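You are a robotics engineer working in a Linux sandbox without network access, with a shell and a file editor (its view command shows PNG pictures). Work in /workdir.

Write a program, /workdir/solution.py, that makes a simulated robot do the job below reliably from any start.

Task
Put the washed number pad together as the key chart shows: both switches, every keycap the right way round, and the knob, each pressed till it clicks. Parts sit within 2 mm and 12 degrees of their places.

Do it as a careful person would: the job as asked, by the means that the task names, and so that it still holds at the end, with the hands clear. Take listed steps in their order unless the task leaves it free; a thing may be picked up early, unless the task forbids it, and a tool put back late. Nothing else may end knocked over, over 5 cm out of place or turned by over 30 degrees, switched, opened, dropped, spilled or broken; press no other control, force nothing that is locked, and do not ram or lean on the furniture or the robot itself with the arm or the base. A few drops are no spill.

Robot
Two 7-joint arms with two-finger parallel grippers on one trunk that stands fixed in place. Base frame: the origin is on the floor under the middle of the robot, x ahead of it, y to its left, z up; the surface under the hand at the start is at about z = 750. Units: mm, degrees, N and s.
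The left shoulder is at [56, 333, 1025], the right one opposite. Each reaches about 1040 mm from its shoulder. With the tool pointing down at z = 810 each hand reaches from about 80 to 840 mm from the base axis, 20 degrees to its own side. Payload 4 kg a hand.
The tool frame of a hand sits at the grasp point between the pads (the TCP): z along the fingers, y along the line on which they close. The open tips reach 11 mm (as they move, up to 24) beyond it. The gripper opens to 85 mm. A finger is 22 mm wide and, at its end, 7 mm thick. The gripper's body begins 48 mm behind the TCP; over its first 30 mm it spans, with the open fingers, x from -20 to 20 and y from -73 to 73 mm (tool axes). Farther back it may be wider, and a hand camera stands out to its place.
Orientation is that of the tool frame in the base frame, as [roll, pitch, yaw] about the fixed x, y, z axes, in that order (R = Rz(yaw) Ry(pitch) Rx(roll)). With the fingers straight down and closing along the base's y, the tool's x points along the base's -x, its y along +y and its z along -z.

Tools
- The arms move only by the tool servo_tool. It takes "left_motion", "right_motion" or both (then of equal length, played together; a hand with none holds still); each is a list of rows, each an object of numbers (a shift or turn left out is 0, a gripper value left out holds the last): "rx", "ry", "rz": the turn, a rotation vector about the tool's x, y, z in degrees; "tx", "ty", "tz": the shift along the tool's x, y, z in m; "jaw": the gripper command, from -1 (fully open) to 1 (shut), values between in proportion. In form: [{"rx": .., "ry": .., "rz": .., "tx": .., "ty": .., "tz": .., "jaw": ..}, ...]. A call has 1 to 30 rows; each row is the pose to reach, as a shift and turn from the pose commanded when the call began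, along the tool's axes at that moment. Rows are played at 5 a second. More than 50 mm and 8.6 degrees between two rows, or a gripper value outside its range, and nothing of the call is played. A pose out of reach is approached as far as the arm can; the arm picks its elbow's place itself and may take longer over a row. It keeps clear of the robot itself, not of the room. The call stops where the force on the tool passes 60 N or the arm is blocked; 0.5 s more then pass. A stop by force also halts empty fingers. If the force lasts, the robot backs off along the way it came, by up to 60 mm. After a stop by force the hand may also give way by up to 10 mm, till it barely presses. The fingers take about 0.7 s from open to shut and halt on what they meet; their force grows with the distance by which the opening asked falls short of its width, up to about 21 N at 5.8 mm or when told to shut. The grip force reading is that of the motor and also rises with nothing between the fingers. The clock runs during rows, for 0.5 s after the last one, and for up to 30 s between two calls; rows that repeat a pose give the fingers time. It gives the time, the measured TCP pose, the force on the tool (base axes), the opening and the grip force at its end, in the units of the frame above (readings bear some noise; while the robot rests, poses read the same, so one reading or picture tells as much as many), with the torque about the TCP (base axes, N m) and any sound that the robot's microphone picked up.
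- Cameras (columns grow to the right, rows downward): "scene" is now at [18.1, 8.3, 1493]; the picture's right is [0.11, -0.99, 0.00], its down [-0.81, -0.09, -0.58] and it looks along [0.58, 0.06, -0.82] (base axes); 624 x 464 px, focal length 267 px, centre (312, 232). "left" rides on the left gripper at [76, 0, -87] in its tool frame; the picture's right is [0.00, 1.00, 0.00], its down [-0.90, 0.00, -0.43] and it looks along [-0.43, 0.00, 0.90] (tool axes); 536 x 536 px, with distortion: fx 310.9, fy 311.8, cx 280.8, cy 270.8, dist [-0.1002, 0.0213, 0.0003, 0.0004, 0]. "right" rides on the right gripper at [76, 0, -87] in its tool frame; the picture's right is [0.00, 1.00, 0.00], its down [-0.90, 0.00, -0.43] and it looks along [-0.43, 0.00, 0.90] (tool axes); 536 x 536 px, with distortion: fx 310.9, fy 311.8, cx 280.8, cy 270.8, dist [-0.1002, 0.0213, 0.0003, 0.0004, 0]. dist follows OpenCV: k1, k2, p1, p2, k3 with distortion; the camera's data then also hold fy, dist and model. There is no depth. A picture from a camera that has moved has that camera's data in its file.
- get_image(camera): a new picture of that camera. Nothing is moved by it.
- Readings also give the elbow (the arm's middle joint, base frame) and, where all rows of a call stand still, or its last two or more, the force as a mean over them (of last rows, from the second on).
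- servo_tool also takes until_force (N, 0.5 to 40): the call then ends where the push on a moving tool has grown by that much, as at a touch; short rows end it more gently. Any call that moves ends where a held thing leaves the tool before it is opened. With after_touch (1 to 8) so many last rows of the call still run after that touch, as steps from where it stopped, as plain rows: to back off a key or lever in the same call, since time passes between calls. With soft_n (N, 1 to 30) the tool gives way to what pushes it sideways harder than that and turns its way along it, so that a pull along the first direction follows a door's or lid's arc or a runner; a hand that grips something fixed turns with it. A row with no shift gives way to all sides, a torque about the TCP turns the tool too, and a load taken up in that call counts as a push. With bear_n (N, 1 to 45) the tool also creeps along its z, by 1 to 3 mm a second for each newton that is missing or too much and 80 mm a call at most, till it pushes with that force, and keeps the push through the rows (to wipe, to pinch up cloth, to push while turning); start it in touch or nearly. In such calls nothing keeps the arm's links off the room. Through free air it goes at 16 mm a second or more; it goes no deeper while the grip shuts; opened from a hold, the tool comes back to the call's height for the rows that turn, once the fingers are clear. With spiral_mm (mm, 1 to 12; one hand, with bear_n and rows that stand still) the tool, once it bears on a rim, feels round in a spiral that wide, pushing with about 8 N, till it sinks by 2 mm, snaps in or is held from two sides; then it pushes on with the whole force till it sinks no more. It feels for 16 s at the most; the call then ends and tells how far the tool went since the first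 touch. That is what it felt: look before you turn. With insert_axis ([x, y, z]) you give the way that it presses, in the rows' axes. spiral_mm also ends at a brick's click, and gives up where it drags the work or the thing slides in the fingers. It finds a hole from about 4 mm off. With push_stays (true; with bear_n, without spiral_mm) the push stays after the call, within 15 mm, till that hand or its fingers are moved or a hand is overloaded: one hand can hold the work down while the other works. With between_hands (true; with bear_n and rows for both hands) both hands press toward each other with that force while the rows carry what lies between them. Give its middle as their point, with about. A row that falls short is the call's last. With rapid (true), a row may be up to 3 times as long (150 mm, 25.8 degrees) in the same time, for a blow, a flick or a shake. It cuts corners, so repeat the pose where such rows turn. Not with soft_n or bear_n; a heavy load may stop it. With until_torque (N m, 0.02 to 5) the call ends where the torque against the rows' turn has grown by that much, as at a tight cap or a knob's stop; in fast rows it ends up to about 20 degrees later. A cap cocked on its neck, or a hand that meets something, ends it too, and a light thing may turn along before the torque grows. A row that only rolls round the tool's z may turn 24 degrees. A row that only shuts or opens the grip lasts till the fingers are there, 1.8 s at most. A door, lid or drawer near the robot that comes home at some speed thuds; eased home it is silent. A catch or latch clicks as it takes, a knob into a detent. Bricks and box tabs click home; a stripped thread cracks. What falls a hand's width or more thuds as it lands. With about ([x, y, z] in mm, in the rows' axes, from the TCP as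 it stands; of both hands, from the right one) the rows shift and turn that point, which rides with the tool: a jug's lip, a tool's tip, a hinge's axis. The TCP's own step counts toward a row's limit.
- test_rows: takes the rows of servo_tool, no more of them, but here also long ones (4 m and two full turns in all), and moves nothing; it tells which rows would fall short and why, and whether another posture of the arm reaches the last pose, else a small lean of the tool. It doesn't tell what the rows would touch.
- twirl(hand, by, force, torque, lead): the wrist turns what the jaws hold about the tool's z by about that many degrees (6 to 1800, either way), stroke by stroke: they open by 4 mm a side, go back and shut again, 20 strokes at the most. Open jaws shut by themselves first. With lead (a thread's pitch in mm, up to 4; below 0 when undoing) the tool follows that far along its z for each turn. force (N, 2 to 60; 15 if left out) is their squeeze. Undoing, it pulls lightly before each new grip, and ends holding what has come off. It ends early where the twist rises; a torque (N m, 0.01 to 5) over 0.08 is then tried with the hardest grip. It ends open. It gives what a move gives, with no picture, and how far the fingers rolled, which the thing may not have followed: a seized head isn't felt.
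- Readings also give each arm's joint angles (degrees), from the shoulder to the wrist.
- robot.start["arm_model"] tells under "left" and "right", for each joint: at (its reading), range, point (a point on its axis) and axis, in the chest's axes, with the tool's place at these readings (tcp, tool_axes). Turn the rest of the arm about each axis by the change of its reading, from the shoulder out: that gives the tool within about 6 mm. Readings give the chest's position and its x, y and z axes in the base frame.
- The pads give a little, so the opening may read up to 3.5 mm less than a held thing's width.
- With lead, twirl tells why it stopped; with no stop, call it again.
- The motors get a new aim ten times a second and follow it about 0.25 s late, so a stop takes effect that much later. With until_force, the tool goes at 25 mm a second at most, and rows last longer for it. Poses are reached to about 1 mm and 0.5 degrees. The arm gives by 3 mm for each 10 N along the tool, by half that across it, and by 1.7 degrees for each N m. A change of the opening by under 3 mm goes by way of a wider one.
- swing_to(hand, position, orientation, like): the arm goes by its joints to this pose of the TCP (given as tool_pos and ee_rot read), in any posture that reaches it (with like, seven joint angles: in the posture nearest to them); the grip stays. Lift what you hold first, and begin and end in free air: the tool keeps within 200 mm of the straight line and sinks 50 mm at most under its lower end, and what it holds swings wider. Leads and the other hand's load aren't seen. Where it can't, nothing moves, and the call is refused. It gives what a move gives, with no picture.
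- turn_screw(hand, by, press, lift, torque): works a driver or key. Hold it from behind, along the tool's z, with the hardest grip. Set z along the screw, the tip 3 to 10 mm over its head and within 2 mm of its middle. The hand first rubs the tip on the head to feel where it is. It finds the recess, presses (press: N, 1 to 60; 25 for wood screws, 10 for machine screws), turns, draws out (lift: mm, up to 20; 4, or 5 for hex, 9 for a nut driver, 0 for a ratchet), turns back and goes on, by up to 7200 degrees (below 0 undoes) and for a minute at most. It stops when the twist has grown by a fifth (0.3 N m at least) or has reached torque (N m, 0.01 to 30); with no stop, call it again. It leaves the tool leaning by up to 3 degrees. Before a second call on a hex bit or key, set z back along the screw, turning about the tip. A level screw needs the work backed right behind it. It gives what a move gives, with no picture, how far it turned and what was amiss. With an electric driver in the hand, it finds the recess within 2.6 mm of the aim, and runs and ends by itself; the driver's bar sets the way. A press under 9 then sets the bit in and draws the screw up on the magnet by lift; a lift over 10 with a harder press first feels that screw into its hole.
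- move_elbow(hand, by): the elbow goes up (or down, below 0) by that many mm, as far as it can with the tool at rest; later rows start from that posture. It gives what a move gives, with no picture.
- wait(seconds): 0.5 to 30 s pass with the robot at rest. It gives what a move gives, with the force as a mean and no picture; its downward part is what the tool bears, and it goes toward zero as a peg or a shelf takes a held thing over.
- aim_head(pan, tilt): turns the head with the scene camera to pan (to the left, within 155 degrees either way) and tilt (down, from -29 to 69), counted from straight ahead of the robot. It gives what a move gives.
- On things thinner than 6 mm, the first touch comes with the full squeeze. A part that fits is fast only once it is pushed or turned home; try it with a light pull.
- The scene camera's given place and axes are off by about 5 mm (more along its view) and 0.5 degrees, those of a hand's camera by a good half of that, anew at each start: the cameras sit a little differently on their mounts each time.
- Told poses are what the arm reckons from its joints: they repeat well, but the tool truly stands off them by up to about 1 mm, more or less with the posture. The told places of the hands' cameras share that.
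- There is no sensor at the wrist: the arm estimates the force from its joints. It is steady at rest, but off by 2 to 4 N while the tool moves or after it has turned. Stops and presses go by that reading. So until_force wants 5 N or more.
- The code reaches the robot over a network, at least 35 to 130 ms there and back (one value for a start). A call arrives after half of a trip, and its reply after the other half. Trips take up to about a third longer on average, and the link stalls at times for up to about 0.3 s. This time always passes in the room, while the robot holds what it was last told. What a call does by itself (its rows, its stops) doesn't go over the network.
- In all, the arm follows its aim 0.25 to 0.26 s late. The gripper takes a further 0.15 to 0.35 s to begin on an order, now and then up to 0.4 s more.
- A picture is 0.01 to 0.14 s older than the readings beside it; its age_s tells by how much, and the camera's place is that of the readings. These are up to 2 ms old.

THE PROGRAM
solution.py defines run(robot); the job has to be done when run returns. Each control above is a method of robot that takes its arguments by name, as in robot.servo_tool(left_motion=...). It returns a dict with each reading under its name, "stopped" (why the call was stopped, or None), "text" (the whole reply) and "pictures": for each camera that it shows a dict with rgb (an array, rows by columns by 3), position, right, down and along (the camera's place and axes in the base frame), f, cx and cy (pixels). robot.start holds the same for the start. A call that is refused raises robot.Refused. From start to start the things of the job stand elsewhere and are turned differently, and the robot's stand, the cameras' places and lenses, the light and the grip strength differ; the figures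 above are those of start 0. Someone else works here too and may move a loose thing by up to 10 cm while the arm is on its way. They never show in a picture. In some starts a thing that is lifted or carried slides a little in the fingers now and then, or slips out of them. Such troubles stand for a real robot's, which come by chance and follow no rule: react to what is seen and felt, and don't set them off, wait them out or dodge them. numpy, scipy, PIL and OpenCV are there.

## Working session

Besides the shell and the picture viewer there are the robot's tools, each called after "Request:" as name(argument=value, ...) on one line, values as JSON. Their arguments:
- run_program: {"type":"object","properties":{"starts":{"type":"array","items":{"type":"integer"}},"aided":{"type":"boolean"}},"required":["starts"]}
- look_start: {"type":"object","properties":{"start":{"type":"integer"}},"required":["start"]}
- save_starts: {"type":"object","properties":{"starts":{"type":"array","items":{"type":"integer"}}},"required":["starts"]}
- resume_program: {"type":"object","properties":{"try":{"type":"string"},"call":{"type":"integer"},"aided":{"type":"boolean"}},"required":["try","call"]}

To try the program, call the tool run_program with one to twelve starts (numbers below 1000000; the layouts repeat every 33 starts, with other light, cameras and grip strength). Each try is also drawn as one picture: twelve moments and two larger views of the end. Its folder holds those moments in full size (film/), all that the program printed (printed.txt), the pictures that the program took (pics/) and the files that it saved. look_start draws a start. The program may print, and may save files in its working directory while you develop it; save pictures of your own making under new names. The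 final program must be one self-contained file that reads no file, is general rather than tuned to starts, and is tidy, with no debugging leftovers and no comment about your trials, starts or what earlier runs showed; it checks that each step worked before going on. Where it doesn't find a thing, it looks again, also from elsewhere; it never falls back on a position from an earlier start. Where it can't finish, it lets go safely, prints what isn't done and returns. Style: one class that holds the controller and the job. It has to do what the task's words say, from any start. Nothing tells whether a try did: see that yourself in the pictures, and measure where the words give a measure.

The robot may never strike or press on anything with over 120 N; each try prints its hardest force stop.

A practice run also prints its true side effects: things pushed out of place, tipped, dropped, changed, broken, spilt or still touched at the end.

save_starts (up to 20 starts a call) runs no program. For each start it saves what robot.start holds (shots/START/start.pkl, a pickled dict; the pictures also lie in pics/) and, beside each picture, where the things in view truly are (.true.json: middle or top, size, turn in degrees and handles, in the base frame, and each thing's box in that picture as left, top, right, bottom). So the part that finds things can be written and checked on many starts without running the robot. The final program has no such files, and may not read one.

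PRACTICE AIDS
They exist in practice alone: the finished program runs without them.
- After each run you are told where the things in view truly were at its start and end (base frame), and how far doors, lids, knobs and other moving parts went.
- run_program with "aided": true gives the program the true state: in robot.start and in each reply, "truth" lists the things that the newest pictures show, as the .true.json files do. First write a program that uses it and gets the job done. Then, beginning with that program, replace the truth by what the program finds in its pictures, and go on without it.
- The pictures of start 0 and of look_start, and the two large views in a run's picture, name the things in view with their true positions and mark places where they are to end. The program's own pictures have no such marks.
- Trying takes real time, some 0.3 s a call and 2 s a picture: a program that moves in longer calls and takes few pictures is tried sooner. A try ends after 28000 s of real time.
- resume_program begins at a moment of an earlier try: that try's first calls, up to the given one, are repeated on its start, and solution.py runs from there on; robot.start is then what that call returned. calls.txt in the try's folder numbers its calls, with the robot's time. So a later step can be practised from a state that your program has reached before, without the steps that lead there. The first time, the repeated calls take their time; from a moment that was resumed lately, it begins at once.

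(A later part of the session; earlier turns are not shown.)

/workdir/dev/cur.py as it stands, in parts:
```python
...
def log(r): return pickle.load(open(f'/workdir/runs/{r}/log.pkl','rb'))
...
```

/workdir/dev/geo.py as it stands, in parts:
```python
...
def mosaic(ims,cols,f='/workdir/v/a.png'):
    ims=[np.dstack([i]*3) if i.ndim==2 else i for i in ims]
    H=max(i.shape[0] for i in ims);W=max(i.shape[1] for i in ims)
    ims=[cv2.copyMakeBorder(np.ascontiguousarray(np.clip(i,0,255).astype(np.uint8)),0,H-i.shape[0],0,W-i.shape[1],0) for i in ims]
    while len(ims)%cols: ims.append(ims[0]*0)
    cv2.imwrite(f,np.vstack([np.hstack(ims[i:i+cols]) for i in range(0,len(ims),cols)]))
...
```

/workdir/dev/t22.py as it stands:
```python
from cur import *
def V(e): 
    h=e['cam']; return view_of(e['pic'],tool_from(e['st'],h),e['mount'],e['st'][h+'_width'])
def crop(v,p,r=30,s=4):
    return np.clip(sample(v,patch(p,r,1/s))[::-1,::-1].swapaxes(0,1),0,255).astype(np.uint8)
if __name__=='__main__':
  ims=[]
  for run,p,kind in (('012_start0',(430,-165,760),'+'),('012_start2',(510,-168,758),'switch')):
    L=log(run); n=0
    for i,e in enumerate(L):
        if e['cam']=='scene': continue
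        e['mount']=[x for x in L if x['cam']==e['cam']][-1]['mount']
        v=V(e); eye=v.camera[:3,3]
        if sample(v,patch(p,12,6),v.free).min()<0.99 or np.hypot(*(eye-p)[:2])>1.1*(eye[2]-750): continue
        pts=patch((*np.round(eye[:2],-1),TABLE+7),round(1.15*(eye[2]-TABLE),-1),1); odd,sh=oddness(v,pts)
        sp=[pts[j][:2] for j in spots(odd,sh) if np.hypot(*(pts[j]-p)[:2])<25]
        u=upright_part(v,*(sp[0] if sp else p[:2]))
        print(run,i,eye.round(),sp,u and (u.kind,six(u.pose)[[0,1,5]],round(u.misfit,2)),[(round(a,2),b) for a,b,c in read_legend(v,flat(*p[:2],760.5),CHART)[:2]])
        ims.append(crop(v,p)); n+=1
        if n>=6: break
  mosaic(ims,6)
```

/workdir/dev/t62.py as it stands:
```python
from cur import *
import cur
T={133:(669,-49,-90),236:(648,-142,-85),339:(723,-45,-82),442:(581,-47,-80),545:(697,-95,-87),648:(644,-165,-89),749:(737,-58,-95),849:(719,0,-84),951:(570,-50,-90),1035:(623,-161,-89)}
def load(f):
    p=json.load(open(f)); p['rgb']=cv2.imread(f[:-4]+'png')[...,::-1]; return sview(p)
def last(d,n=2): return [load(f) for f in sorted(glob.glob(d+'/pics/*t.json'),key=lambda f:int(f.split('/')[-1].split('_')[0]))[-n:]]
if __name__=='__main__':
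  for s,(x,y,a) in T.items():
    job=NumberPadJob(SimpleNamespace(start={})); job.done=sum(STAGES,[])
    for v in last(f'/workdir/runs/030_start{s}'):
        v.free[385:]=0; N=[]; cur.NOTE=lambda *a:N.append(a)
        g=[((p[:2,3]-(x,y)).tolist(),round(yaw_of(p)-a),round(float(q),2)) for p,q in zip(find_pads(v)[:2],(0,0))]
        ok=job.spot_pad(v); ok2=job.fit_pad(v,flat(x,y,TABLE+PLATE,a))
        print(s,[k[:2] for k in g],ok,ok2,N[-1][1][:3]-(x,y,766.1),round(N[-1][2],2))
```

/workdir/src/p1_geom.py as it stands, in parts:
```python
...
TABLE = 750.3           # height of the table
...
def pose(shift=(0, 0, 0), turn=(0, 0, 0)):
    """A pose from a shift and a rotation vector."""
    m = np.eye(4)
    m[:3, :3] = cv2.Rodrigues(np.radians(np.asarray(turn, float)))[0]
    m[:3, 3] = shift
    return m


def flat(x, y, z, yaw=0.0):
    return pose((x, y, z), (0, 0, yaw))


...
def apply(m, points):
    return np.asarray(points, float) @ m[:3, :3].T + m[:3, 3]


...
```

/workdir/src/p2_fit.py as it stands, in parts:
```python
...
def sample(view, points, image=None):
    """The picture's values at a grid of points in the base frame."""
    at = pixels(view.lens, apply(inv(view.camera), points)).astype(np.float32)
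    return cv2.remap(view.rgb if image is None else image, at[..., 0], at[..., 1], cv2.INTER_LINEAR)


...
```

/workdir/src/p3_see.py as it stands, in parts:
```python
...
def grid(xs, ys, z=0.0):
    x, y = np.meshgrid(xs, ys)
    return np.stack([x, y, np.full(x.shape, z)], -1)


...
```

Request:
run_program(starts=[3303,3340,3377,3413,3447,3481,3516,3551,3586,3622,3659,3695], aided=false)

```text
start 3303: the program ran to its end; ended at 636 s after 516 calls; force stops 0; side effects: none; picture: runs/037_start3303/film.png
truly, at the start (base frame, mm): number pad middle [688.0, -56.0, 763.0], turned -101.0 degrees; loose key switch middle [652.0, -152.0, 758.0], turned -74.0 degrees; loose key switch middle [548.0, -161.0, 758.0], turned -75.0 degrees; lock keycap middle [757.0, 115.0, 755.0], turned -173.0 degrees; divide keycap middle [672.0, 125.0, 755.0], turned 122.0 degrees; times keycap middle [539.0, -117.0, 755.0], turned 24.0 degrees; minus keycap middle [688.0, 42.0, 755.0], turned -115.0 degrees; seven keycap middle [550.0, -6.0, 755.0], turned -102.0 degrees; eight keycap middle [605.0, 154.0, 755.0], turned -33.0 degrees; nine keycap middle [585.0, -137.0, 755.0], turned 16.0 degrees; plus keycap middle [512.0, -270.0, 755.0], turned -20.0 degrees; four keycap middle [580.0, 103.0, 755.0], turned -30.0 degrees; five keycap middle [720.0, -171.0, 755.0], turned 158.0 degrees; six keycap middle [713.0, 102.0, 755.0], turned 85.0 degrees; one keycap middle [548.0, -218.0, 755.0], turned 162.0 degrees; two keycap middle [662.0, 82.0, 755.0], turned -129.0 degrees
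truly, at the end (base frame, mm): number pad middle [688.0, -56.0, 763.0], turned -101.0 degrees; lock keycap middle [718.0, -33.0, 778.0], turned -101.0 degrees; divide keycap middle [714.0, -52.0, 778.0], turned -101.0 degrees; times keycap middle [711.0, -70.0, 778.0], turned -101.0 degrees; minus keycap middle [707.0, -89.0, 778.0], turned -102.0 degrees; seven keycap middle [699.0, -29.0, 778.0], turned -100.0 degrees; eight keycap middle [696.0, -48.0, 778.0], turned -105.0 degrees; nine keycap middle [692.0, -67.0, 778.0], turned -102.0 degrees; plus keycap middle [679.0, -84.0, 778.0], turned -101.0 degrees; four keycap middle [681.0, -26.0, 778.0], turned -102.0 degrees; five keycap middle [677.0, -44.0, 778.0], turned -101.0 degrees; six keycap middle [673.0, -63.0, 778.0], turned -101.0 degrees; one keycap middle [662.0, -22.0, 778.0], turned -101.0 degrees; two keycap middle [658.0, -41.0, 778.0], turned -100.0 degrees; three keycap middle [655.0, -59.0, 778.0], turned -100.0 degrees; enter keycap middle [642.0, -76.0, 778.0], turned -101.0 degrees
All parts have clicked home.

start 3340: the program ran to its end; ended at 670 s after 545 calls; force stops 0; side effects: none; picture: runs/037_start3340/film.png
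truly, at the start (base frame, mm): number pad middle [597.0, -86.0, 763.0], turned -90.0 degrees; loose key switch middle [536.0, -191.0, 758.0], turned -76.0 degrees; loose key switch middle [458.0, -251.0, 758.0], turned -120.0 degrees; lock keycap middle [614.0, 75.0, 755.0], turned 159.0 degrees; divide keycap middle [624.0, 30.0, 755.0], turned -125.0 degrees; times keycap middle [418.0, -112.0, 755.0], turned 79.0 degrees; minus keycap middle [620.0, -8.0, 755.0], turned -79.0 degrees; seven keycap middle [453.0, -17.0, 755.0], turned 68.0 degrees; eight keycap middle [474.0, 96.0, 755.0], turned -27.0 degrees; nine keycap middle [622.0, -238.0, 755.0], turned -144.0 degrees; plus keycap middle [482.0, -345.0, 755.0], turned -75.0 degrees; four keycap middle [561.0, 104.0, 755.0], turned -111.0 degrees; five keycap middle [638.0, -181.0, 755.0], turned 130.0 degrees; six keycap middle [554.0, 52.0, 755.0], turned -98.0 degrees; one keycap middle [431.0, -192.0, 755.0], turned 156.0 degrees; two keycap middle [541.0, 15.0, 755.0], turned 23.0 degrees
truly, at the end (base frame, mm): number pad middle [597.0, -85.0, 763.0], turned -91.0 degrees; loose key switch middle [623.0, -57.0, 769.0], turned -91.0 degrees; lock keycap middle [623.0, -57.0, 778.0], turned -91.0 degrees; divide keycap middle [623.0, -76.0, 778.0], turned -90.0 degrees; minus keycap middle [623.0, -114.0, 778.0], turned -91.0 degrees; seven keycap middle [604.0, -57.0, 778.0], turned -90.0 degrees; eight keycap middle [604.0, -76.0, 778.0], turned -90.0 degrees; nine keycap middle [604.0, -95.0, 778.0], turned -87.0 degrees; plus keycap middle [594.0, -114.0, 778.0], turned -91.0 degrees; four keycap middle [585.0, -57.0, 778.0], turned -90.0 degrees; five keycap middle [585.0, -76.0, 778.0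], turned -90.0 degrees; six keycap middle [585.0, -95.0, 778.0], turned -91.0 degrees; one keycap middle [566.0, -57.0, 778.0], turned -90.0 degrees; two keycap middle [566.0, -76.0, 778.0], turned -91.0 degrees; three keycap middle [566.0, -95.0, 778.0], turned -91.0 degrees; enter keycap middle [556.0, -114.0, 778.0], turned -90.0 degrees
Setback: not gripped
Setback: not gripped
Setback: lost on the way
All parts have clicked home.

start 3377: the program ran to its end; ended at 710 s after 544 calls; force stops 0; side effects: none; picture: runs/037_start3377/film.png
truly, at the start (base frame, mm): number pad middle [570.0, -100.0, 763.0], turned -90.0 degrees; loose key switch middle [541.0, -218.0, 758.0], turned -97.0 degrees; loose key switch middle [535.0, -184.0, 758.0], turned -96.0 degrees; lock keycap middle [655.0, 25.0, 755.0], turned -13.0 degrees; divide keycap middle [617.0, -6.0, 755.0], turned -97.0 degrees; times keycap middle [437.0, -175.0, 755.0], turned -177.0 degrees; minus keycap middle [537.0, -4.0, 755.0], turned -33.0 degrees; seven keycap middle [433.0, -8.0, 755.0], turned 23.0 degrees; eight keycap middle [457.0, 62.0, 755.0], turned 170.0 degrees; nine keycap middle [499.0, -217.0, 755.0], turned 169.0 degrees; plus keycap middle [463.0, -342.0, 755.0], turned -24.0 degrees; four keycap middle [578.0, 100.0, 755.0], turned -72.0 degrees; five keycap middle [699.0, -135.0, 755.0], turned 10.0 degrees; six keycap middle [529.0, 50.0, 755.0], turned -95.0 degrees; one keycap middle [451.0, -279.0, 755.0], turned -94.0 degrees; two keycap middle [495.0, -1.0, 755.0], turned -86.0 degrees
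truly, at the end (base frame, mm): number pad middle [570.0, -100.0, 763.0], turned -90.0 degrees; lock keycap middle [595.0, -71.0, 778.0], turned -89.0 degrees; divide keycap middle [595.0, -90.0, 778.0], turned -91.0 degrees; seven keycap middle [576.0, -71.0, 778.0], turned -90.0 degrees; nine keycap middle [576.0, -109.0, 778.0], turned -89.0 degrees; plus keycap middle [567.0, -128.0, 778.0], turned -90.0 degrees; four keycap middle [557.0, -71.0, 778.0], turned -89.0 degrees; five keycap middle [557.0, -90.0, 778.0], turned -89.0 degrees; two keycap middle [538.0, -90.0, 778.0], turned -90.0 degrees; three keycap middle [538.0, -110.0, 778.0], turned -86.0 degrees; enter keycap middle [529.0, -129.0, 778.0], turned -90.0 degrees; zero keycap middle [519.0, -81.0, 778.0], turned -90.0 degrees; point keycap middle [519.0, -110.0, 778.0], turned -90.0 degrees; volume knob middle [621.0, -126.0, 776.0], turned -144.0 degrees; key chart middle [587.0, -397.0, 865.0], turned -88.0 degrees
Setback: lost on the way
All parts have clicked home.

start 3413: the program ran to its end; ended at 729 s after 585 calls; force stops 0; side effects: none; picture: runs/037_start3413/film.png
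truly, at the start (base frame, mm): number pad middle [719.0, 54.0, 763.0], turned -86.0 degrees; loose key switch middle [766.0, -64.0, 758.0], turned 67.0 degrees; loose key switch middle [562.0, -143.0, 758.0], turned -23.0 degrees; lock keycap middle [797.0, 201.0, 755.0], turned 169.0 degrees; divide keycap middle [665.0, 246.0, 755.0], turned -107.0 degrees; times keycap middle [575.0, -69.0, 755.0], turned -164.0 degrees; minus keycap middle [730.0, 135.0, 755.0], turned -52.0 degrees; seven keycap middle [620.0, 146.0, 755.0], turned 24.0 degrees; eight keycap middle [574.0, 167.0, 755.0], turned 14.0 degrees; nine keycap middle [591.0, -15.0, 755.0], turned -179.0 degrees; plus keycap middle [585.0, -205.0, 755.0], turned -142.0 degrees; four keycap middle [629.0, 206.0, 755.0], turned -85.0 degrees; five keycap middle [884.0, 85.0, 755.0], turned 48.0 degrees; one keycap middle [686.0, -80.0, 755.0], turned -135.0 degrees; two keycap middle [740.0, 203.0, 755.0], turned -155.0 degrees; three keycap middle [747.0, 275.0, 755.0], turned 12.0 degrees
truly, at the end (base frame, mm): number pad middle [719.0, 54.0, 763.0], turned -86.0 degrees; lock keycap middle [742.0, 84.0, 778.0], turned -85.0 degrees; divide keycap middle [744.0, 65.0, 778.0], turned -86.0 degrees; times keycap middle [745.0, 46.0, 778.0], turned -89.0 degrees; minus keycap middle [746.0, 27.0, 778.0], turned -85.0 degrees; seven keycap middle [723.0, 83.0, 778.0], turned -85.0 degrees; eight keycap middle [725.0, 64.0, 778.0], turned -86.0 degrees; nine keycap middle [726.0, 45.0, 778.0], turned -86.0 degrees; plus keycap middle [718.0, 25.0, 778.0], turned -85.0 degrees; four keycap middle [704.0, 81.0, 778.0], turned -86.0 degrees; five keycap middle [706.0, 62.0, 778.0], turned -86.0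 degrees; six keycap middle [707.0, 43.0, 778.0], turned -84.0 degrees; one keycap middle [685.0, 80.0, 778.0], turned -87.0 degrees; two keycap middle [687.0, 61.0, 778.0], turned -85.0 degrees; three keycap middle [688.0, 42.0, 778.0], turned -86.0 degrees; enter keycap middle [680.0, 22.0, 778.0], turned -85.0 degrees
truly, parts that move: dryer power switch slides from 0 (shut) to 9 (open) mm: -0 at the start, -0 to -0 on the way, -0 at the end
Setback: lost on the way
Setback: lost on the way
Setback: not where it was seen
All parts have clicked home.

start 3447: the program ran to its end; ended at 657 s after 536 calls; force stops 0; side effects: none; picture: runs/037_start3447/film.png
truly, at the start (base frame, mm): number pad middle [600.0, 38.0, 763.0], turned -93.0 degrees; loose key switch middle [728.0, 9.0, 758.0], turned -74.0 degrees; loose key switch middle [615.0, -91.0, 758.0], turned -117.0 degrees; lock keycap middle [769.0, 196.0, 755.0], turned -179.0 degrees; divide keycap middle [557.0, 257.0, 755.0], turned 66.0 degrees; times keycap middle [486.0, -45.0, 755.0], turned -148.0 degrees; minus keycap middle [653.0, 161.0, 755.0], turned 150.0 degrees; seven keycap middle [487.0, 126.0, 755.0], turned -80.0 degrees; eight keycap middle [480.0, 213.0, 755.0], turned -12.0 degrees; nine keycap middle [484.0, -2.0, 755.0], turned 173.0 degrees; plus keycap middle [503.0, -167.0, 755.0], turned -109.0 degrees; four keycap middle [583.0, 118.0, 755.0], turned -122.0 degrees; five keycap middle [684.0, -57.0, 755.0], turned -33.0 degrees; six keycap middle [713.0, 77.0, 755.0], turned -69.0 degrees; one keycap middle [586.0, -50.0, 755.0], turned 179.0 degrees; two keycap middle [603.0, 176.0, 755.0], turned -65.0 degrees
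truly, at the end (base frame, mm): number pad middle [600.0, 38.0, 763.0], turned -93.0 degrees; lock keycap middle [627.0, 66.0, 778.0], turned -92.0 degrees; divide keycap middle [626.0, 47.0, 778.0], turned -93.0 degrees; times keycap middle [625.0, 28.0, 778.0], turned -95.0 degrees; minus keycap middle [624.0, 8.0, 778.0], turned -93.0 degrees; seven keycap middle [608.0, 66.0, 778.0], turned -92.0 degrees; eight keycap middle [607.0, 47.0, 778.0], turned -92.0 degrees; nine keycap middle [606.0, 28.0, 778.0], turned -92.0 degrees; plus keycap middle [596.0, 10.0, 778.0], turned -92.0 degrees; four keycap middle [589.0, 67.0, 778.0], turned -92.0 degrees; five keycap middle [588.0, 48.0, 778.0], turned -92.0 degrees; six keycap middle [587.0, 29.0, 778.0], turned -93.0 degrees; one keycap middle [570.0, 68.0, 778.0], turned -92.0 degrees; two keycap middle [569.0, 49.0, 778.0], turned -93.0 degrees; three keycap middle [568.0, 30.0, 778.0], turned -92.0 degrees; enter keycap middle [558.0, 11.0, 778.0], turned -93.0 degrees
Setback: not gripped
Setback: not gripped
Setback: not where it was seen
All parts have clicked home.

start 3481: the program ran to its end; ended at 580 s after 475 calls; force stops 0; side effects: none; picture: runs/037_start3481/film.png
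truly, at the start (base frame, mm): number pad middle [556.0, -14.0, 763.0], turned -93.0 degrees; loose key switch middle [551.0, -119.0, 758.0], turned -73.0 degrees; loose key switch middle [444.0, -136.0, 758.0], turned -82.0 degrees; lock keycap middle [653.0, 39.0, 755.0], turned -169.0 degrees; divide keycap middle [607.0, 247.0, 755.0], turned 55.0 degrees; times keycap middle [442.0, -52.0, 755.0], turned -89.0 degrees; minus keycap middle [542.0, 98.0, 755.0], turned -169.0 degrees; seven keycap middle [429.0, 67.0, 755.0], turned -59.0 degrees; eight keycap middle [480.0, 179.0, 755.0], turned 152.0 degrees; nine keycap middle [517.0, -94.0, 755.0], turned -177.0 degrees; plus keycap middle [434.0, -188.0, 755.0], turned 85.0 degrees; four keycap middle [473.0, 132.0, 755.0], turned -50.0 degrees; five keycap middle [615.0, -147.0, 755.0], turned -135.0 degrees; six keycap middle [524.0, 174.0, 755.0], turned -89.0 degrees; one keycap middle [503.0, -156.0, 755.0], turned 177.0 degrees; two keycap middle [560.0, 154.0, 755.0], turned 18.0 degrees
truly, at the end (base frame, mm): number pad middle [556.0, -14.0, 763.0], turned -93.0 degrees; lock keycap middle [583.0, 14.0, 778.0], turned -92.0 degrees; divide keycap middle [582.0, -5.0, 778.0], turned -92.0 degrees; times keycap middle [581.0, -24.0, 778.0], turned -93.0 degrees; minus keycap middle [580.0, -43.0, 778.0], turned -92.0 degrees; seven keycap middle [564.0, 15.0, 778.0], turned -93.0 degrees; eight keycap middle [563.0, -4.0, 778.0], turned -93.0 degrees; nine keycap middle [562.0, -23.0, 778.0], turned -93.0 degrees; plus keycap middle [551.0, -42.0, 778.0], turned -93.0 degrees; four keycap middle [545.0, 16.0, 778.0], turned -93.0 degrees; five keycap middle [544.0, -4.0, 778.0], turned -91.0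 degrees; six keycap middle [543.0, -23.0, 778.0], turned -93.0 degrees; one keycap middle [526.0, 16.0, 778.0], turned -93.0 degrees; two keycap middle [525.0, -3.0, 778.0], turned -93.0 degrees; three keycap middle [524.0, -22.0, 778.0], turned -93.0 degrees; enter keycap middle [513.0, -40.0, 778.0], turned -92.0 degrees
All parts have clicked home.

start 3516: the program ran to its end; ended at 576 s after 483 calls; force stops 0; side effects: none; picture: runs/037_start3516/film.png
truly, at the start (base frame, mm): number pad middle [607.0, 6.0, 763.0], turned -86.0 degrees; loose key switch middle [708.0, 9.0, 758.0], turned -91.0 degrees; loose key switch middle [590.0, -100.0, 758.0], turned -88.0 degrees; lock keycap middle [786.0, 53.0, 755.0], turned 34.0 degrees; divide keycap middle [565.0, 243.0, 755.0], turned -143.0 degrees; times keycap middle [506.0, -136.0, 755.0], turned 45.0 degrees; minus keycap middle [659.0, 133.0, 755.0], turned -103.0 degrees; seven keycap middle [579.0, 87.0, 755.0], turned 85.0 degrees; eight keycap middle [501.0, 155.0, 755.0], turned -21.0 degrees; nine keycap middle [615.0, -134.0, 755.0], turned -167.0 degrees; plus keycap middle [480.0, -262.0, 755.0], turned 41.0 degrees; five keycap middle [708.0, -78.0, 755.0], turned -101.0 degrees; six keycap middle [619.0, 131.0, 755.0], turned -100.0 degrees; one keycap middle [534.0, -95.0, 755.0], turned -152.0 degrees; two keycap middle [479.0, 82.0, 755.0], turned -41.0 degrees; three keycap middle [601.0, 306.0, 755.0], turned -63.0 degrees
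truly, at the end (base frame, mm): number pad middle [608.0, 6.0, 763.0], turned -86.0 degrees; lock keycap middle [631.0, 36.0, 778.0], turned -82.0 degrees; divide keycap middle [632.0, 17.0, 778.0], turned -86.0 degrees; times keycap middle [634.0, -2.0, 778.0], turned -87.0 degrees; minus keycap middle [635.0, -21.0, 778.0], turned -86.0 degrees; seven keycap middle [612.0, 35.0, 778.0], turned -86.0 degrees; eight keycap middle [613.0, 16.0, 778.0], turned -87.0 degrees; nine keycap middle [615.0, -3.0, 778.0], turned -87.0 degrees; plus keycap middle [606.0, -23.0, 778.0], turned -87.0 degrees; four keycap middle [593.0, 33.0, 778.0], turned -86.0 degrees; five keycap middle [594.0, 14.0, 778.0], turned -86.0 degrees; six keycap middle [596.0, -5.0, 778.0], turned -86.0 degrees; one keycap middle [574.0, 32.0, 778.0], turned -86.0 degrees; two keycap middle [575.0, 13.0, 778.0], turned -88.0 degrees; three keycap middle [577.0, -6.0, 778.0], turned -86.0 degrees; enter keycap middle [568.0, -26.0, 778.0], turned -86.0 degrees
Setback: not where it was seen
All parts have clicked home.

start 3551: the program ran to its end; ended at 600 s after 480 calls; force stops 0; side effects: none; picture: runs/037_start3551/film.png
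truly, at the start (base frame, mm): number pad middle [597.0, 43.0, 763.0], turned -90.0 degrees; loose key switch middle [567.0, -73.0, 758.0], turned -108.0 degrees; loose key switch middle [421.0, -111.0, 758.0], turned -85.0 degrees; lock keycap middle [589.0, 204.0, 755.0], turned -7.0 degrees; divide keycap middle [495.0, 253.0, 755.0], turned 116.0 degrees; times keycap middle [420.0, -30.0, 755.0], turned -156.0 degrees; minus keycap middle [630.0, 170.0, 755.0], turned -13.0 degrees; seven keycap middle [451.0, 113.0, 755.0], turned 64.0 degrees; eight keycap middle [433.0, 180.0, 755.0], turned -35.0 degrees; nine keycap middle [470.0, -44.0, 755.0], turned 113.0 degrees; plus keycap middle [477.0, -139.0, 755.0], turned -132.0 degrees; four keycap middle [496.0, 185.0, 755.0], turned -97.0 degrees; five keycap middle [607.0, -74.0, 755.0], turned 107.0 degrees; six keycap middle [643.0, 131.0, 755.0], turned -87.0 degrees; one keycap middle [466.0, -193.0, 755.0], turned -98.0 degrees; two keycap middle [542.0, 170.0, 755.0], turned -93.0 degrees
truly, at the end (base frame, mm): number pad middle [597.0, 43.0, 763.0], turned -90.0 degrees; lock keycap middle [623.0, 72.0, 778.0], turned -90.0 degrees; divide keycap middle [623.0, 53.0, 778.0], turned -90.0 degrees; times keycap middle [623.0, 34.0, 778.0], turned -90.0 degrees; minus keycap middle [623.0, 14.0, 778.0], turned -91.0 degrees; seven keycap middle [604.0, 72.0, 778.0], turned -90.0 degrees; eight keycap middle [604.0, 53.0, 778.0], turned -90.0 degrees; nine keycap middle [604.0, 33.0, 778.0], turned -90.0 degrees; plus keycap middle [594.0, 14.0, 778.0], turned -90.0 degrees; four keycap middle [585.0, 72.0, 778.0], turned -88.0 degrees; five keycap middle [585.0, 53.0, 778.0], turned -89.0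 degrees; six keycap middle [585.0, 33.0, 778.0], turned -91.0 degrees; one keycap middle [566.0, 72.0, 778.0], turned -91.0 degrees; two keycap middle [566.0, 52.0, 778.0], turned -90.0 degrees; three keycap middle [566.0, 33.0, 778.0], turned -90.0 degrees; enter keycap middle [556.0, 14.0, 778.0], turned -89.0 degrees
All parts have clicked home.

start 3586: the program ran to its end; ended at 566 s after 475 calls; force stops 0; side effects: none; picture: runs/037_start3586/film.png
truly, at the start (base frame, mm): number pad middle [569.0, -133.0, 763.0], turned -90.0 degrees; loose key switch middle [547.0, -280.0, 758.0], turned -89.0 degrees; loose key switch middle [453.0, -254.0, 758.0], turned -68.0 degrees; lock keycap middle [716.0, -61.0, 755.0], turned 173.0 degrees; divide keycap middle [557.0, 60.0, 755.0], turned -88.0 degrees; times keycap middle [427.0, -300.0, 755.0], turned 13.0 degrees; minus keycap middle [596.0, -48.0, 755.0], turned -95.0 degrees; seven keycap middle [438.0, -47.0, 755.0], turned 94.0 degrees; eight keycap middle [465.0, -84.0, 755.0], turned 4.0 degrees; nine keycap middle [491.0, -223.0, 755.0], turned -147.0 degrees; plus keycap middle [426.0, -372.0, 755.0], turned -26.0 degrees; four keycap middle [504.0, 19.0, 755.0], turned -118.0 degrees; five keycap middle [648.0, -262.0, 755.0], turned -78.0 degrees; six keycap middle [632.0, 22.0, 755.0], turned -66.0 degrees; one keycap middle [509.0, -267.0, 755.0], turned -175.0 degrees; two keycap middle [512.0, -48.0, 755.0], turned 165.0 degrees
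truly, at the end (base frame, mm): number pad middle [569.0, -133.0, 763.0], turned -90.0 degrees; loose key switch middle [595.0, -104.0, 769.0], turned -91.0 degrees; loose key switch middle [528.0, -161.0, 769.0], turned -90.0 degrees; divide keycap middle [595.0, -123.0, 778.0], turned -90.0 degrees; times keycap middle [595.0, -142.0, 778.0], turned -90.0 degrees; minus keycap middle [595.0, -161.0, 778.0], turned -90.0 degrees; seven keycap middle [576.0, -104.0, 778.0], turned -90.0 degrees; eight keycap middle [576.0, -123.0, 778.0], turned -90.0 degrees; nine keycap middle [576.0, -142.0, 778.0], turned -91.0 degrees; plus keycap middle [566.0, -161.0, 778.0], turned -90.0 degrees; four keycap middle [557.0, -104.0, 778.0], turned -90.0 degrees; five keycap middle [557.0, -123.0, 778.0], turned -90.0 degrees; six keycap middle [557.0, -142.0, 778.0], turned -90.0 degrees; one keycap middle [538.0, -104.0, 778.0], turned -90.0 degrees; two keycap middle [538.0, -123.0, 778.0], turned -90.0 degrees; three keycap middle [538.0, -142.0, 778.0], turned -90.0 degrees
All parts have clicked home.

start 3622: the program ran to its end; ended at 664 s after 519 calls; force stops 0; side effects: none; picture: runs/037_start3622/film.png
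truly, at the start (base frame, mm): number pad middle [694.0, 2.0, 763.0], turned -88.0 degrees; loose key switch middle [646.0, -118.0, 758.0], turned -109.0 degrees; loose key switch middle [539.0, -153.0, 758.0], turned 156.0 degrees; lock keycap middle [741.0, 98.0, 755.0], turned 108.0 degrees; divide keycap middle [590.0, 131.0, 755.0], turned -57.0 degrees; times keycap middle [518.0, -47.0, 755.0], turned 162.0 degrees; minus keycap middle [692.0, 121.0, 755.0], turned -84.0 degrees; seven keycap middle [527.0, 72.0, 755.0], turned -102.0 degrees; eight keycap middle [522.0, 174.0, 755.0], turned 173.0 degrees; nine keycap middle [597.0, -70.0, 755.0], turned 155.0 degrees; plus keycap middle [508.0, -206.0, 755.0], turned 128.0 degrees; four keycap middle [690.0, 175.0, 755.0], turned -89.0 degrees; five keycap middle [741.0, -121.0, 755.0], turned -65.0 degrees; six keycap middle [657.0, 78.0, 755.0], turned 19.0 degrees; one keycap middle [550.0, -99.0, 755.0], turned 176.0 degrees; two keycap middle [628.0, 118.0, 755.0], turned -90.0 degrees
truly, at the end (base frame, mm): number pad middle [694.0, 2.0, 763.0], turned -88.0 degrees; lock keycap middle [719.0, 31.0, 778.0], turned -88.0 degrees; divide keycap middle [719.0, 12.0, 778.0], turned -88.0 degrees; times keycap middle [720.0, -7.0, 778.0], turned -88.0 degrees; minus keycap middle [720.0, -26.0, 778.0], turned -88.0 degrees; seven keycap middle [700.0, 31.0, 778.0], turned -88.0 degrees; eight keycap middle [700.0, 12.0, 778.0], turned -89.0 degrees; nine keycap middle [701.0, -7.0, 778.0], turned -88.0 degrees; plus keycap middle [692.0, -27.0, 778.0], turned -88.0 degrees; four keycap middle [681.0, 30.0, 778.0], turned -89.0 degrees; five keycap middle [681.0, 11.0, 778.0], turned -89.0 degrees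; six keycap middle [682.0, -8.0, 778.0], turned -88.0 degrees; one keycap middle [662.0, 30.0, 778.0], turned -88.0 degrees; two keycap middle [662.0, 11.0, 778.0], turned -88.0 degrees; three keycap middle [663.0, -8.0, 778.0], turned -89.0 degrees; enter keycap middle [654.0, -28.0, 778.0], turned -88.0 degrees
All parts have clicked home.

start 3659: the program ran to its end; ended at 544 s after 473 calls; force stops 0; side effects: none; picture: runs/037_start3659/film.png
truly, at the start (base frame, mm): number pad middle [691.0, -99.0, 763.0], turned -99.0 degrees; loose key switch middle [652.0, -228.0, 758.0], turned -57.0 degrees; loose key switch middle [539.0, -144.0, 758.0], turned -67.0 degrees; lock keycap middle [735.0, 12.0, 755.0], turned -174.0 degrees; divide keycap middle [622.0, 100.0, 755.0], turned -82.0 degrees; times keycap middle [529.0, -233.0, 755.0], turned 178.0 degrees; minus keycap middle [792.0, -99.0, 755.0], turned -97.0 degrees; seven keycap middle [524.0, -34.0, 755.0], turned -77.0 degrees; eight keycap middle [535.0, 23.0, 755.0], turned -116.0 degrees; nine keycap middle [607.0, -205.0, 755.0], turned 173.0 degrees; plus keycap middle [535.0, -284.0, 755.0], turned 139.0 degrees; four keycap middle [597.0, 28.0, 755.0], turned 115.0 degrees; five keycap middle [764.0, -186.0, 755.0], turned -105.0 degrees; six keycap middle [695.0, -3.0, 755.0], turned -84.0 degrees; one keycap middle [606.0, -243.0, 755.0], turned 156.0 degrees; two keycap middle [566.0, -15.0, 755.0], turned -85.0 degrees
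truly, at the end (base frame, mm): number pad middle [691.0, -99.0, 763.0], turned -99.0 degrees; loose key switch middle [720.0, -75.0, 769.0], turned 81.0 degrees; loose key switch middle [646.0, -121.0, 769.0], turned -99.0 degrees; lock keycap middle [720.0, -75.0, 778.0], turned -98.0 degrees; divide keycap middle [717.0, -94.0, 778.0], turned -98.0 degrees; times keycap middle [714.0, -112.0, 778.0], turned -99.0 degrees; seven keycap middle [701.0, -72.0, 778.0], turned -98.0 degrees; eight keycap middle [698.0, -91.0, 778.0], turned -98.0 degrees; nine keycap middle [695.0, -110.0, 778.0], turned -98.0 degrees; plus keycap middle [683.0, -127.0, 778.0], turned -98.0 degrees; four keycap middle [682.0, -69.0, 778.0], turned -97.0 degrees; five keycap middle [679.0, -88.0, 778.0], turned -97.0 degrees; six keycap middle [677.0, -107.0, 778.0], turned -97.0 degrees; one keycap middle [663.0, -66.0, 778.0], turned -96.0 degrees; two keycap middle [661.0, -85.0, 778.0], turned -99.0 degrees; three keycap middle [658.0, -104.0, 778.0], turned -98.0 degrees
All parts have clicked home.

start 3695: the program ran to its end; ended at 546 s after 475 calls; force stops 0; side effects: none; picture: runs/037_start3695/film.png
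truly, at the start (base frame, mm): number pad middle [574.0, 9.0, 763.0], turned -92.0 degrees; loose key switch middle [701.0, -106.0, 758.0], turned -89.0 degrees; loose key switch middle [596.0, -110.0, 758.0], turned -77.0 degrees; lock keycap middle [642.0, 127.0, 755.0], turned -156.0 degrees; divide keycap middle [572.0, 204.0, 755.0], turned -56.0 degrees; times keycap middle [489.0, -79.0, 755.0], turned -140.0 degrees; minus keycap middle [723.0, 13.0, 755.0], turned 52.0 degrees; seven keycap middle [506.0, 88.0, 755.0], turned -101.0 degrees; eight keycap middle [504.0, 176.0, 755.0], turned -13.0 degrees; nine keycap middle [544.0, -97.0, 755.0], turned -169.0 degrees; plus keycap middle [489.0, -231.0, 755.0], turned 153.0 degrees; four keycap middle [540.0, 143.0, 755.0], turned -91.0 degrees; five keycap middle [703.0, -44.0, 755.0], turned -172.0 degrees; six keycap middle [708.0, 117.0, 755.0], turned -12.0 degrees; one keycap middle [658.0, -127.0, 755.0], turned -178.0 degrees; two keycap middle [580.0, 125.0, 755.0], turned -67.0 degrees
truly, at the end (base frame, mm): number pad middle [574.0, 9.0, 763.0], turned -92.0 degrees; lock keycap middle [600.0, 37.0, 778.0], turned -92.0 degrees; divide keycap middle [600.0, 18.0, 778.0], turned -92.0 degrees; times keycap middle [599.0, -1.0, 778.0], turned -92.0 degrees; minus keycap middle [599.0, -20.0, 778.0], turned -96.0 degrees; seven keycap middle [581.0, 38.0, 778.0], turned -92.0 degrees; eight keycap middle [581.0, 19.0, 778.0], turned -93.0 degrees; nine keycap middle [580.0, -1.0, 778.0], turned -92.0 degrees; plus keycap middle [570.0, -19.0, 778.0], turned -92.0 degrees; four keycap middle [562.0, 38.0, 778.0], turned -92.0 degrees; five keycap middle [562.0, 19.0, 778.0], turned -92.0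 degrees; six keycap middle [561.0, 0.0, 778.0], turned -92.0 degrees; one keycap middle [543.0, 39.0, 778.0], turned -92.0 degrees; two keycap middle [543.0, 20.0, 778.0], turned -92.0 degrees; three keycap middle [542.0, 1.0, 778.0], turned -92.0 degrees; enter keycap middle [532.0, -18.0, 778.0], turned -93.0 degrees
All parts have clicked home.
```

```bash
cd /workdir/dev; export OMP_NUM_THREADS=1; timeout 560 python3 t61.py 037
```

```text
037_start3303 [0.1, 0.07] worst cap shift 0.1 mm, turn 3.6 deg; knob shift 0.2, height +0.8
037_start3340 [0.08, 0.06] worst cap shift 0.2 mm, turn 3.5 deg; knob shift 0.2, height +0.8
037_start3377 [0.1, 0.08] worst cap shift 0.2 mm, turn 3.7 deg; knob shift 0.2, height +0.9
037_start3413 [0.1, 0.05] worst cap shift 0.2 mm, turn 2.4 deg; knob shift 0.3, height +0.5
037_start3447 [0.08, 0.1] worst cap shift 0.2 mm, turn 2.0 deg; knob shift 0.3, height +0.4
037_start3481 [0.1, 0.12] worst cap shift 0.1 mm, turn 2.5 deg; knob shift 0.3, height +0.5
037_start3516 [0.09, 0.1] worst cap shift 0.1 mm, turn 3.5 deg; knob shift 0.2, height +0.7
037_start3551 [0.07, 0.08] worst cap shift 0.1 mm, turn 2.0 deg; knob shift 0.2, height +0.8
037_start3586 [0.09, 0.24] worst cap shift 0.5 mm, turn 0.9 deg; knob shift 0.4, height +0.4
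037_start3622 [0.62, 0.09] worst cap shift 0.7 mm, turn 3.9 deg; knob shift 1.3, height +0.1
037_start3659 [0.14, 0.09] worst cap shift 0.2 mm, turn 3.7 deg; knob shift 0.2, height +0.8
037_start3695 [0.08, 0.1] worst cap shift 0.1 mm, turn 4.0 deg; knob shift 0.3, height +0.6
```

View /workdir/v/a.png

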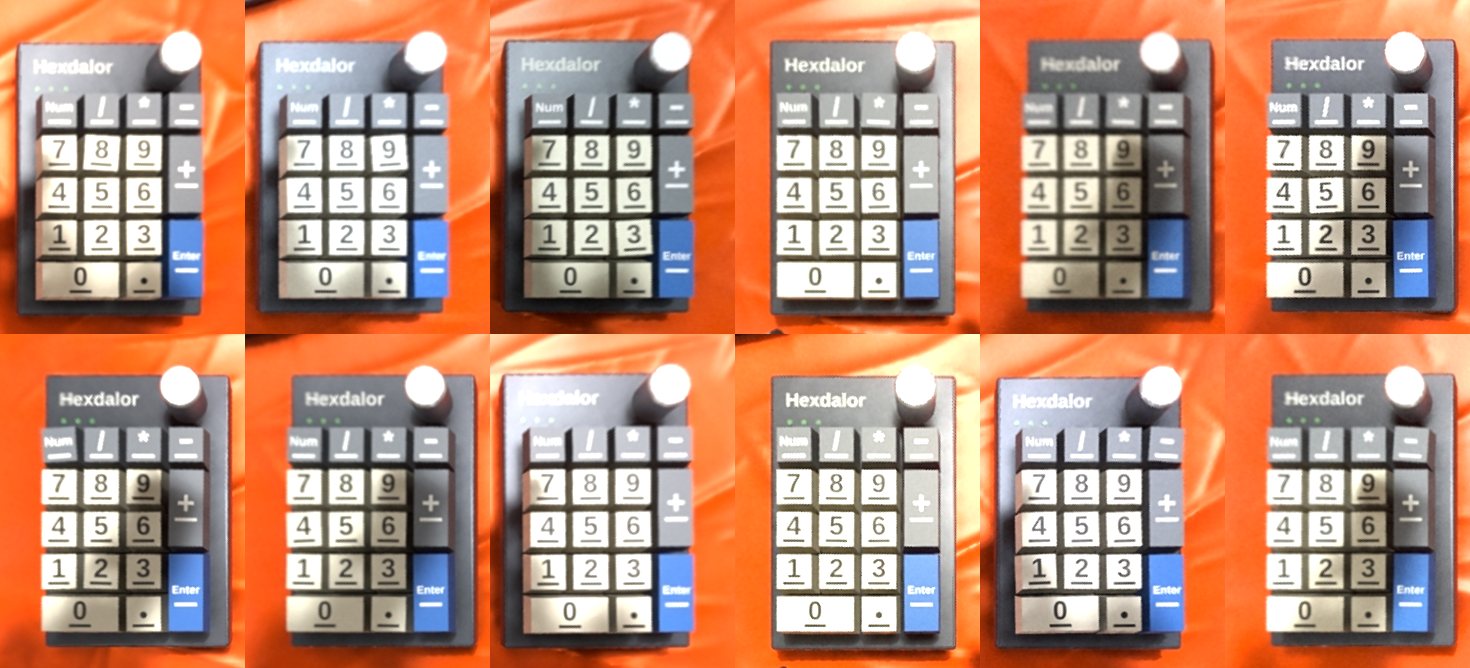

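View /workdir/runs/037_start3413/film.png

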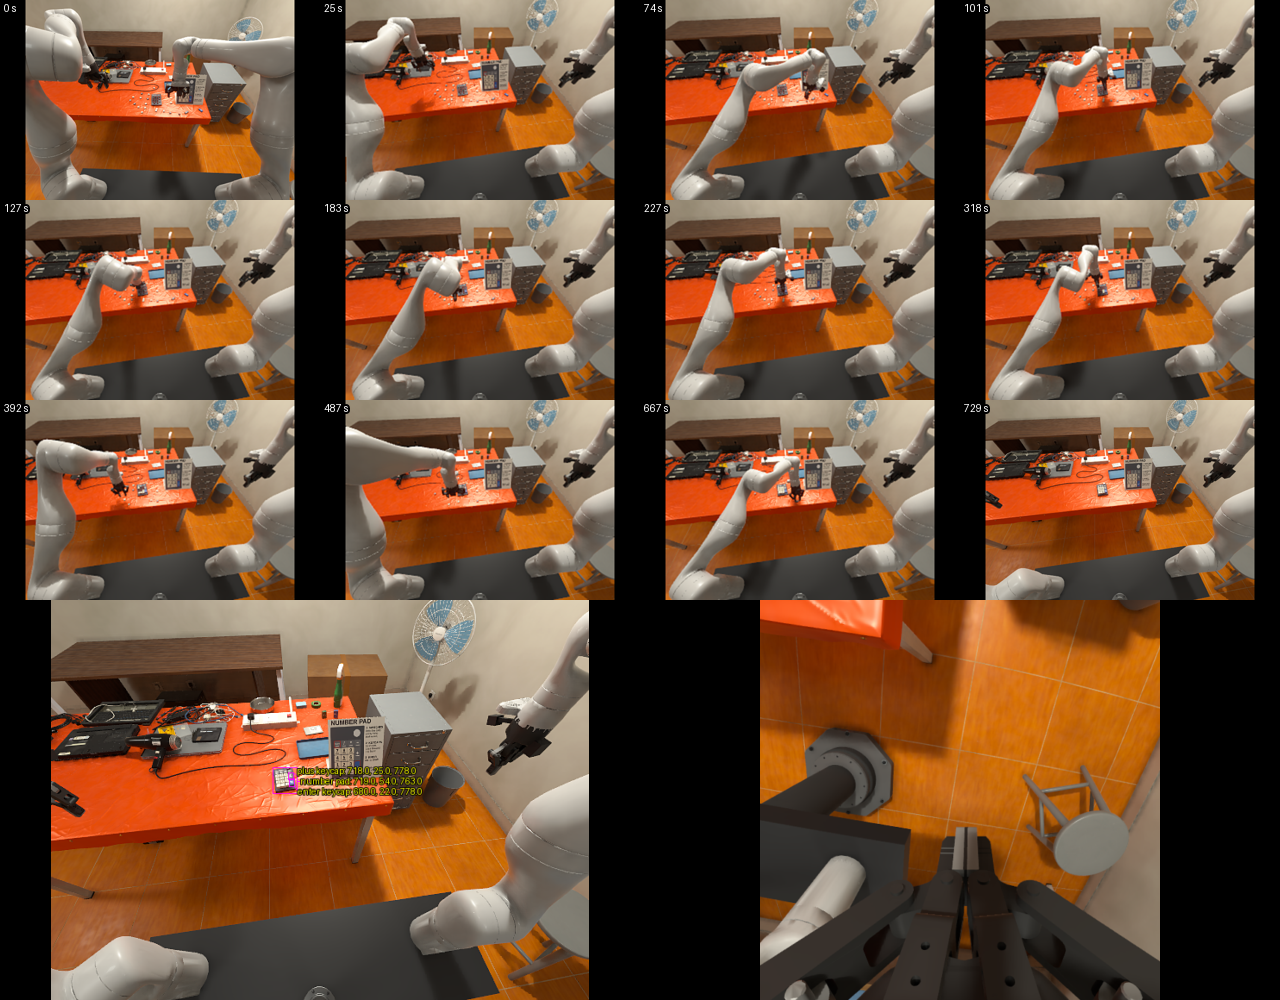

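```bash
cd /workdir/dev; export OMP_NUM_THREADS=1; ls ../v | head -50; cat > t78.py <<'E'
from t22 import *
import cur
cur.NOTE=lambda *a:None
best=[];sw=[]
for run in ('036_start2007','036_start2035','036_start27','036_start2031','024_start8','025_start16','024_start11','019_start7'):
    L=log(run); ch=L[-1]['chart']
    for i,e in enumerate(L[:40]):
        if e['cam']=='scene': continue
        e['mount']=[x for x in L if x['cam']==e['cam']][-1]['mount']; v=V(e)
        P=apply(ch@pose(turn=(60,0,0)),grid(np.arange(-130,130,.4),np.arange(270,-10,-.4)))
        sh=sample(v,P[::10,::10],v.free).mean()
        if sh>0.85:
            im=np.clip(sample(v,P),0,255).astype(np.uint8); best.append((cv2.Laplacian(cv2.GaussianBlur(im[100:600,420:610,1],(0,0),2),cv2.CV_32F).var()*sh**8,im))
        for t in e['truth'] or []:
            if 'loose' in t['name'] and t['centre'][2]<760:
                d=np.linalg.norm(v.camera[:3,3]-t['centre']); P=apply(flat(*t['centre'][:2],TABLE+10,t['yaw']),grid(np.arange(-13,13,.125),np.arange(13,-13,-.125)))
                if d<190 and sample(v,P,v.free).min()>0.99: sw.append(np.clip((sample(v,P)/255)**0.55*255,0,255).astype(np.uint8)[...,::-1])
best.sort(key=lambda b:-b[0]); cv2.imwrite('/workdir/v/b.png',np.hstack([b[1][...,::-1] for b in best[:2]])); print(len(best),len(sw)); mosaic(sw[:18],6)
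E
timeout 500 python3 t78.py
```

```text
a.png
sc0.png
sc1.png
sc2.png
6 27
```

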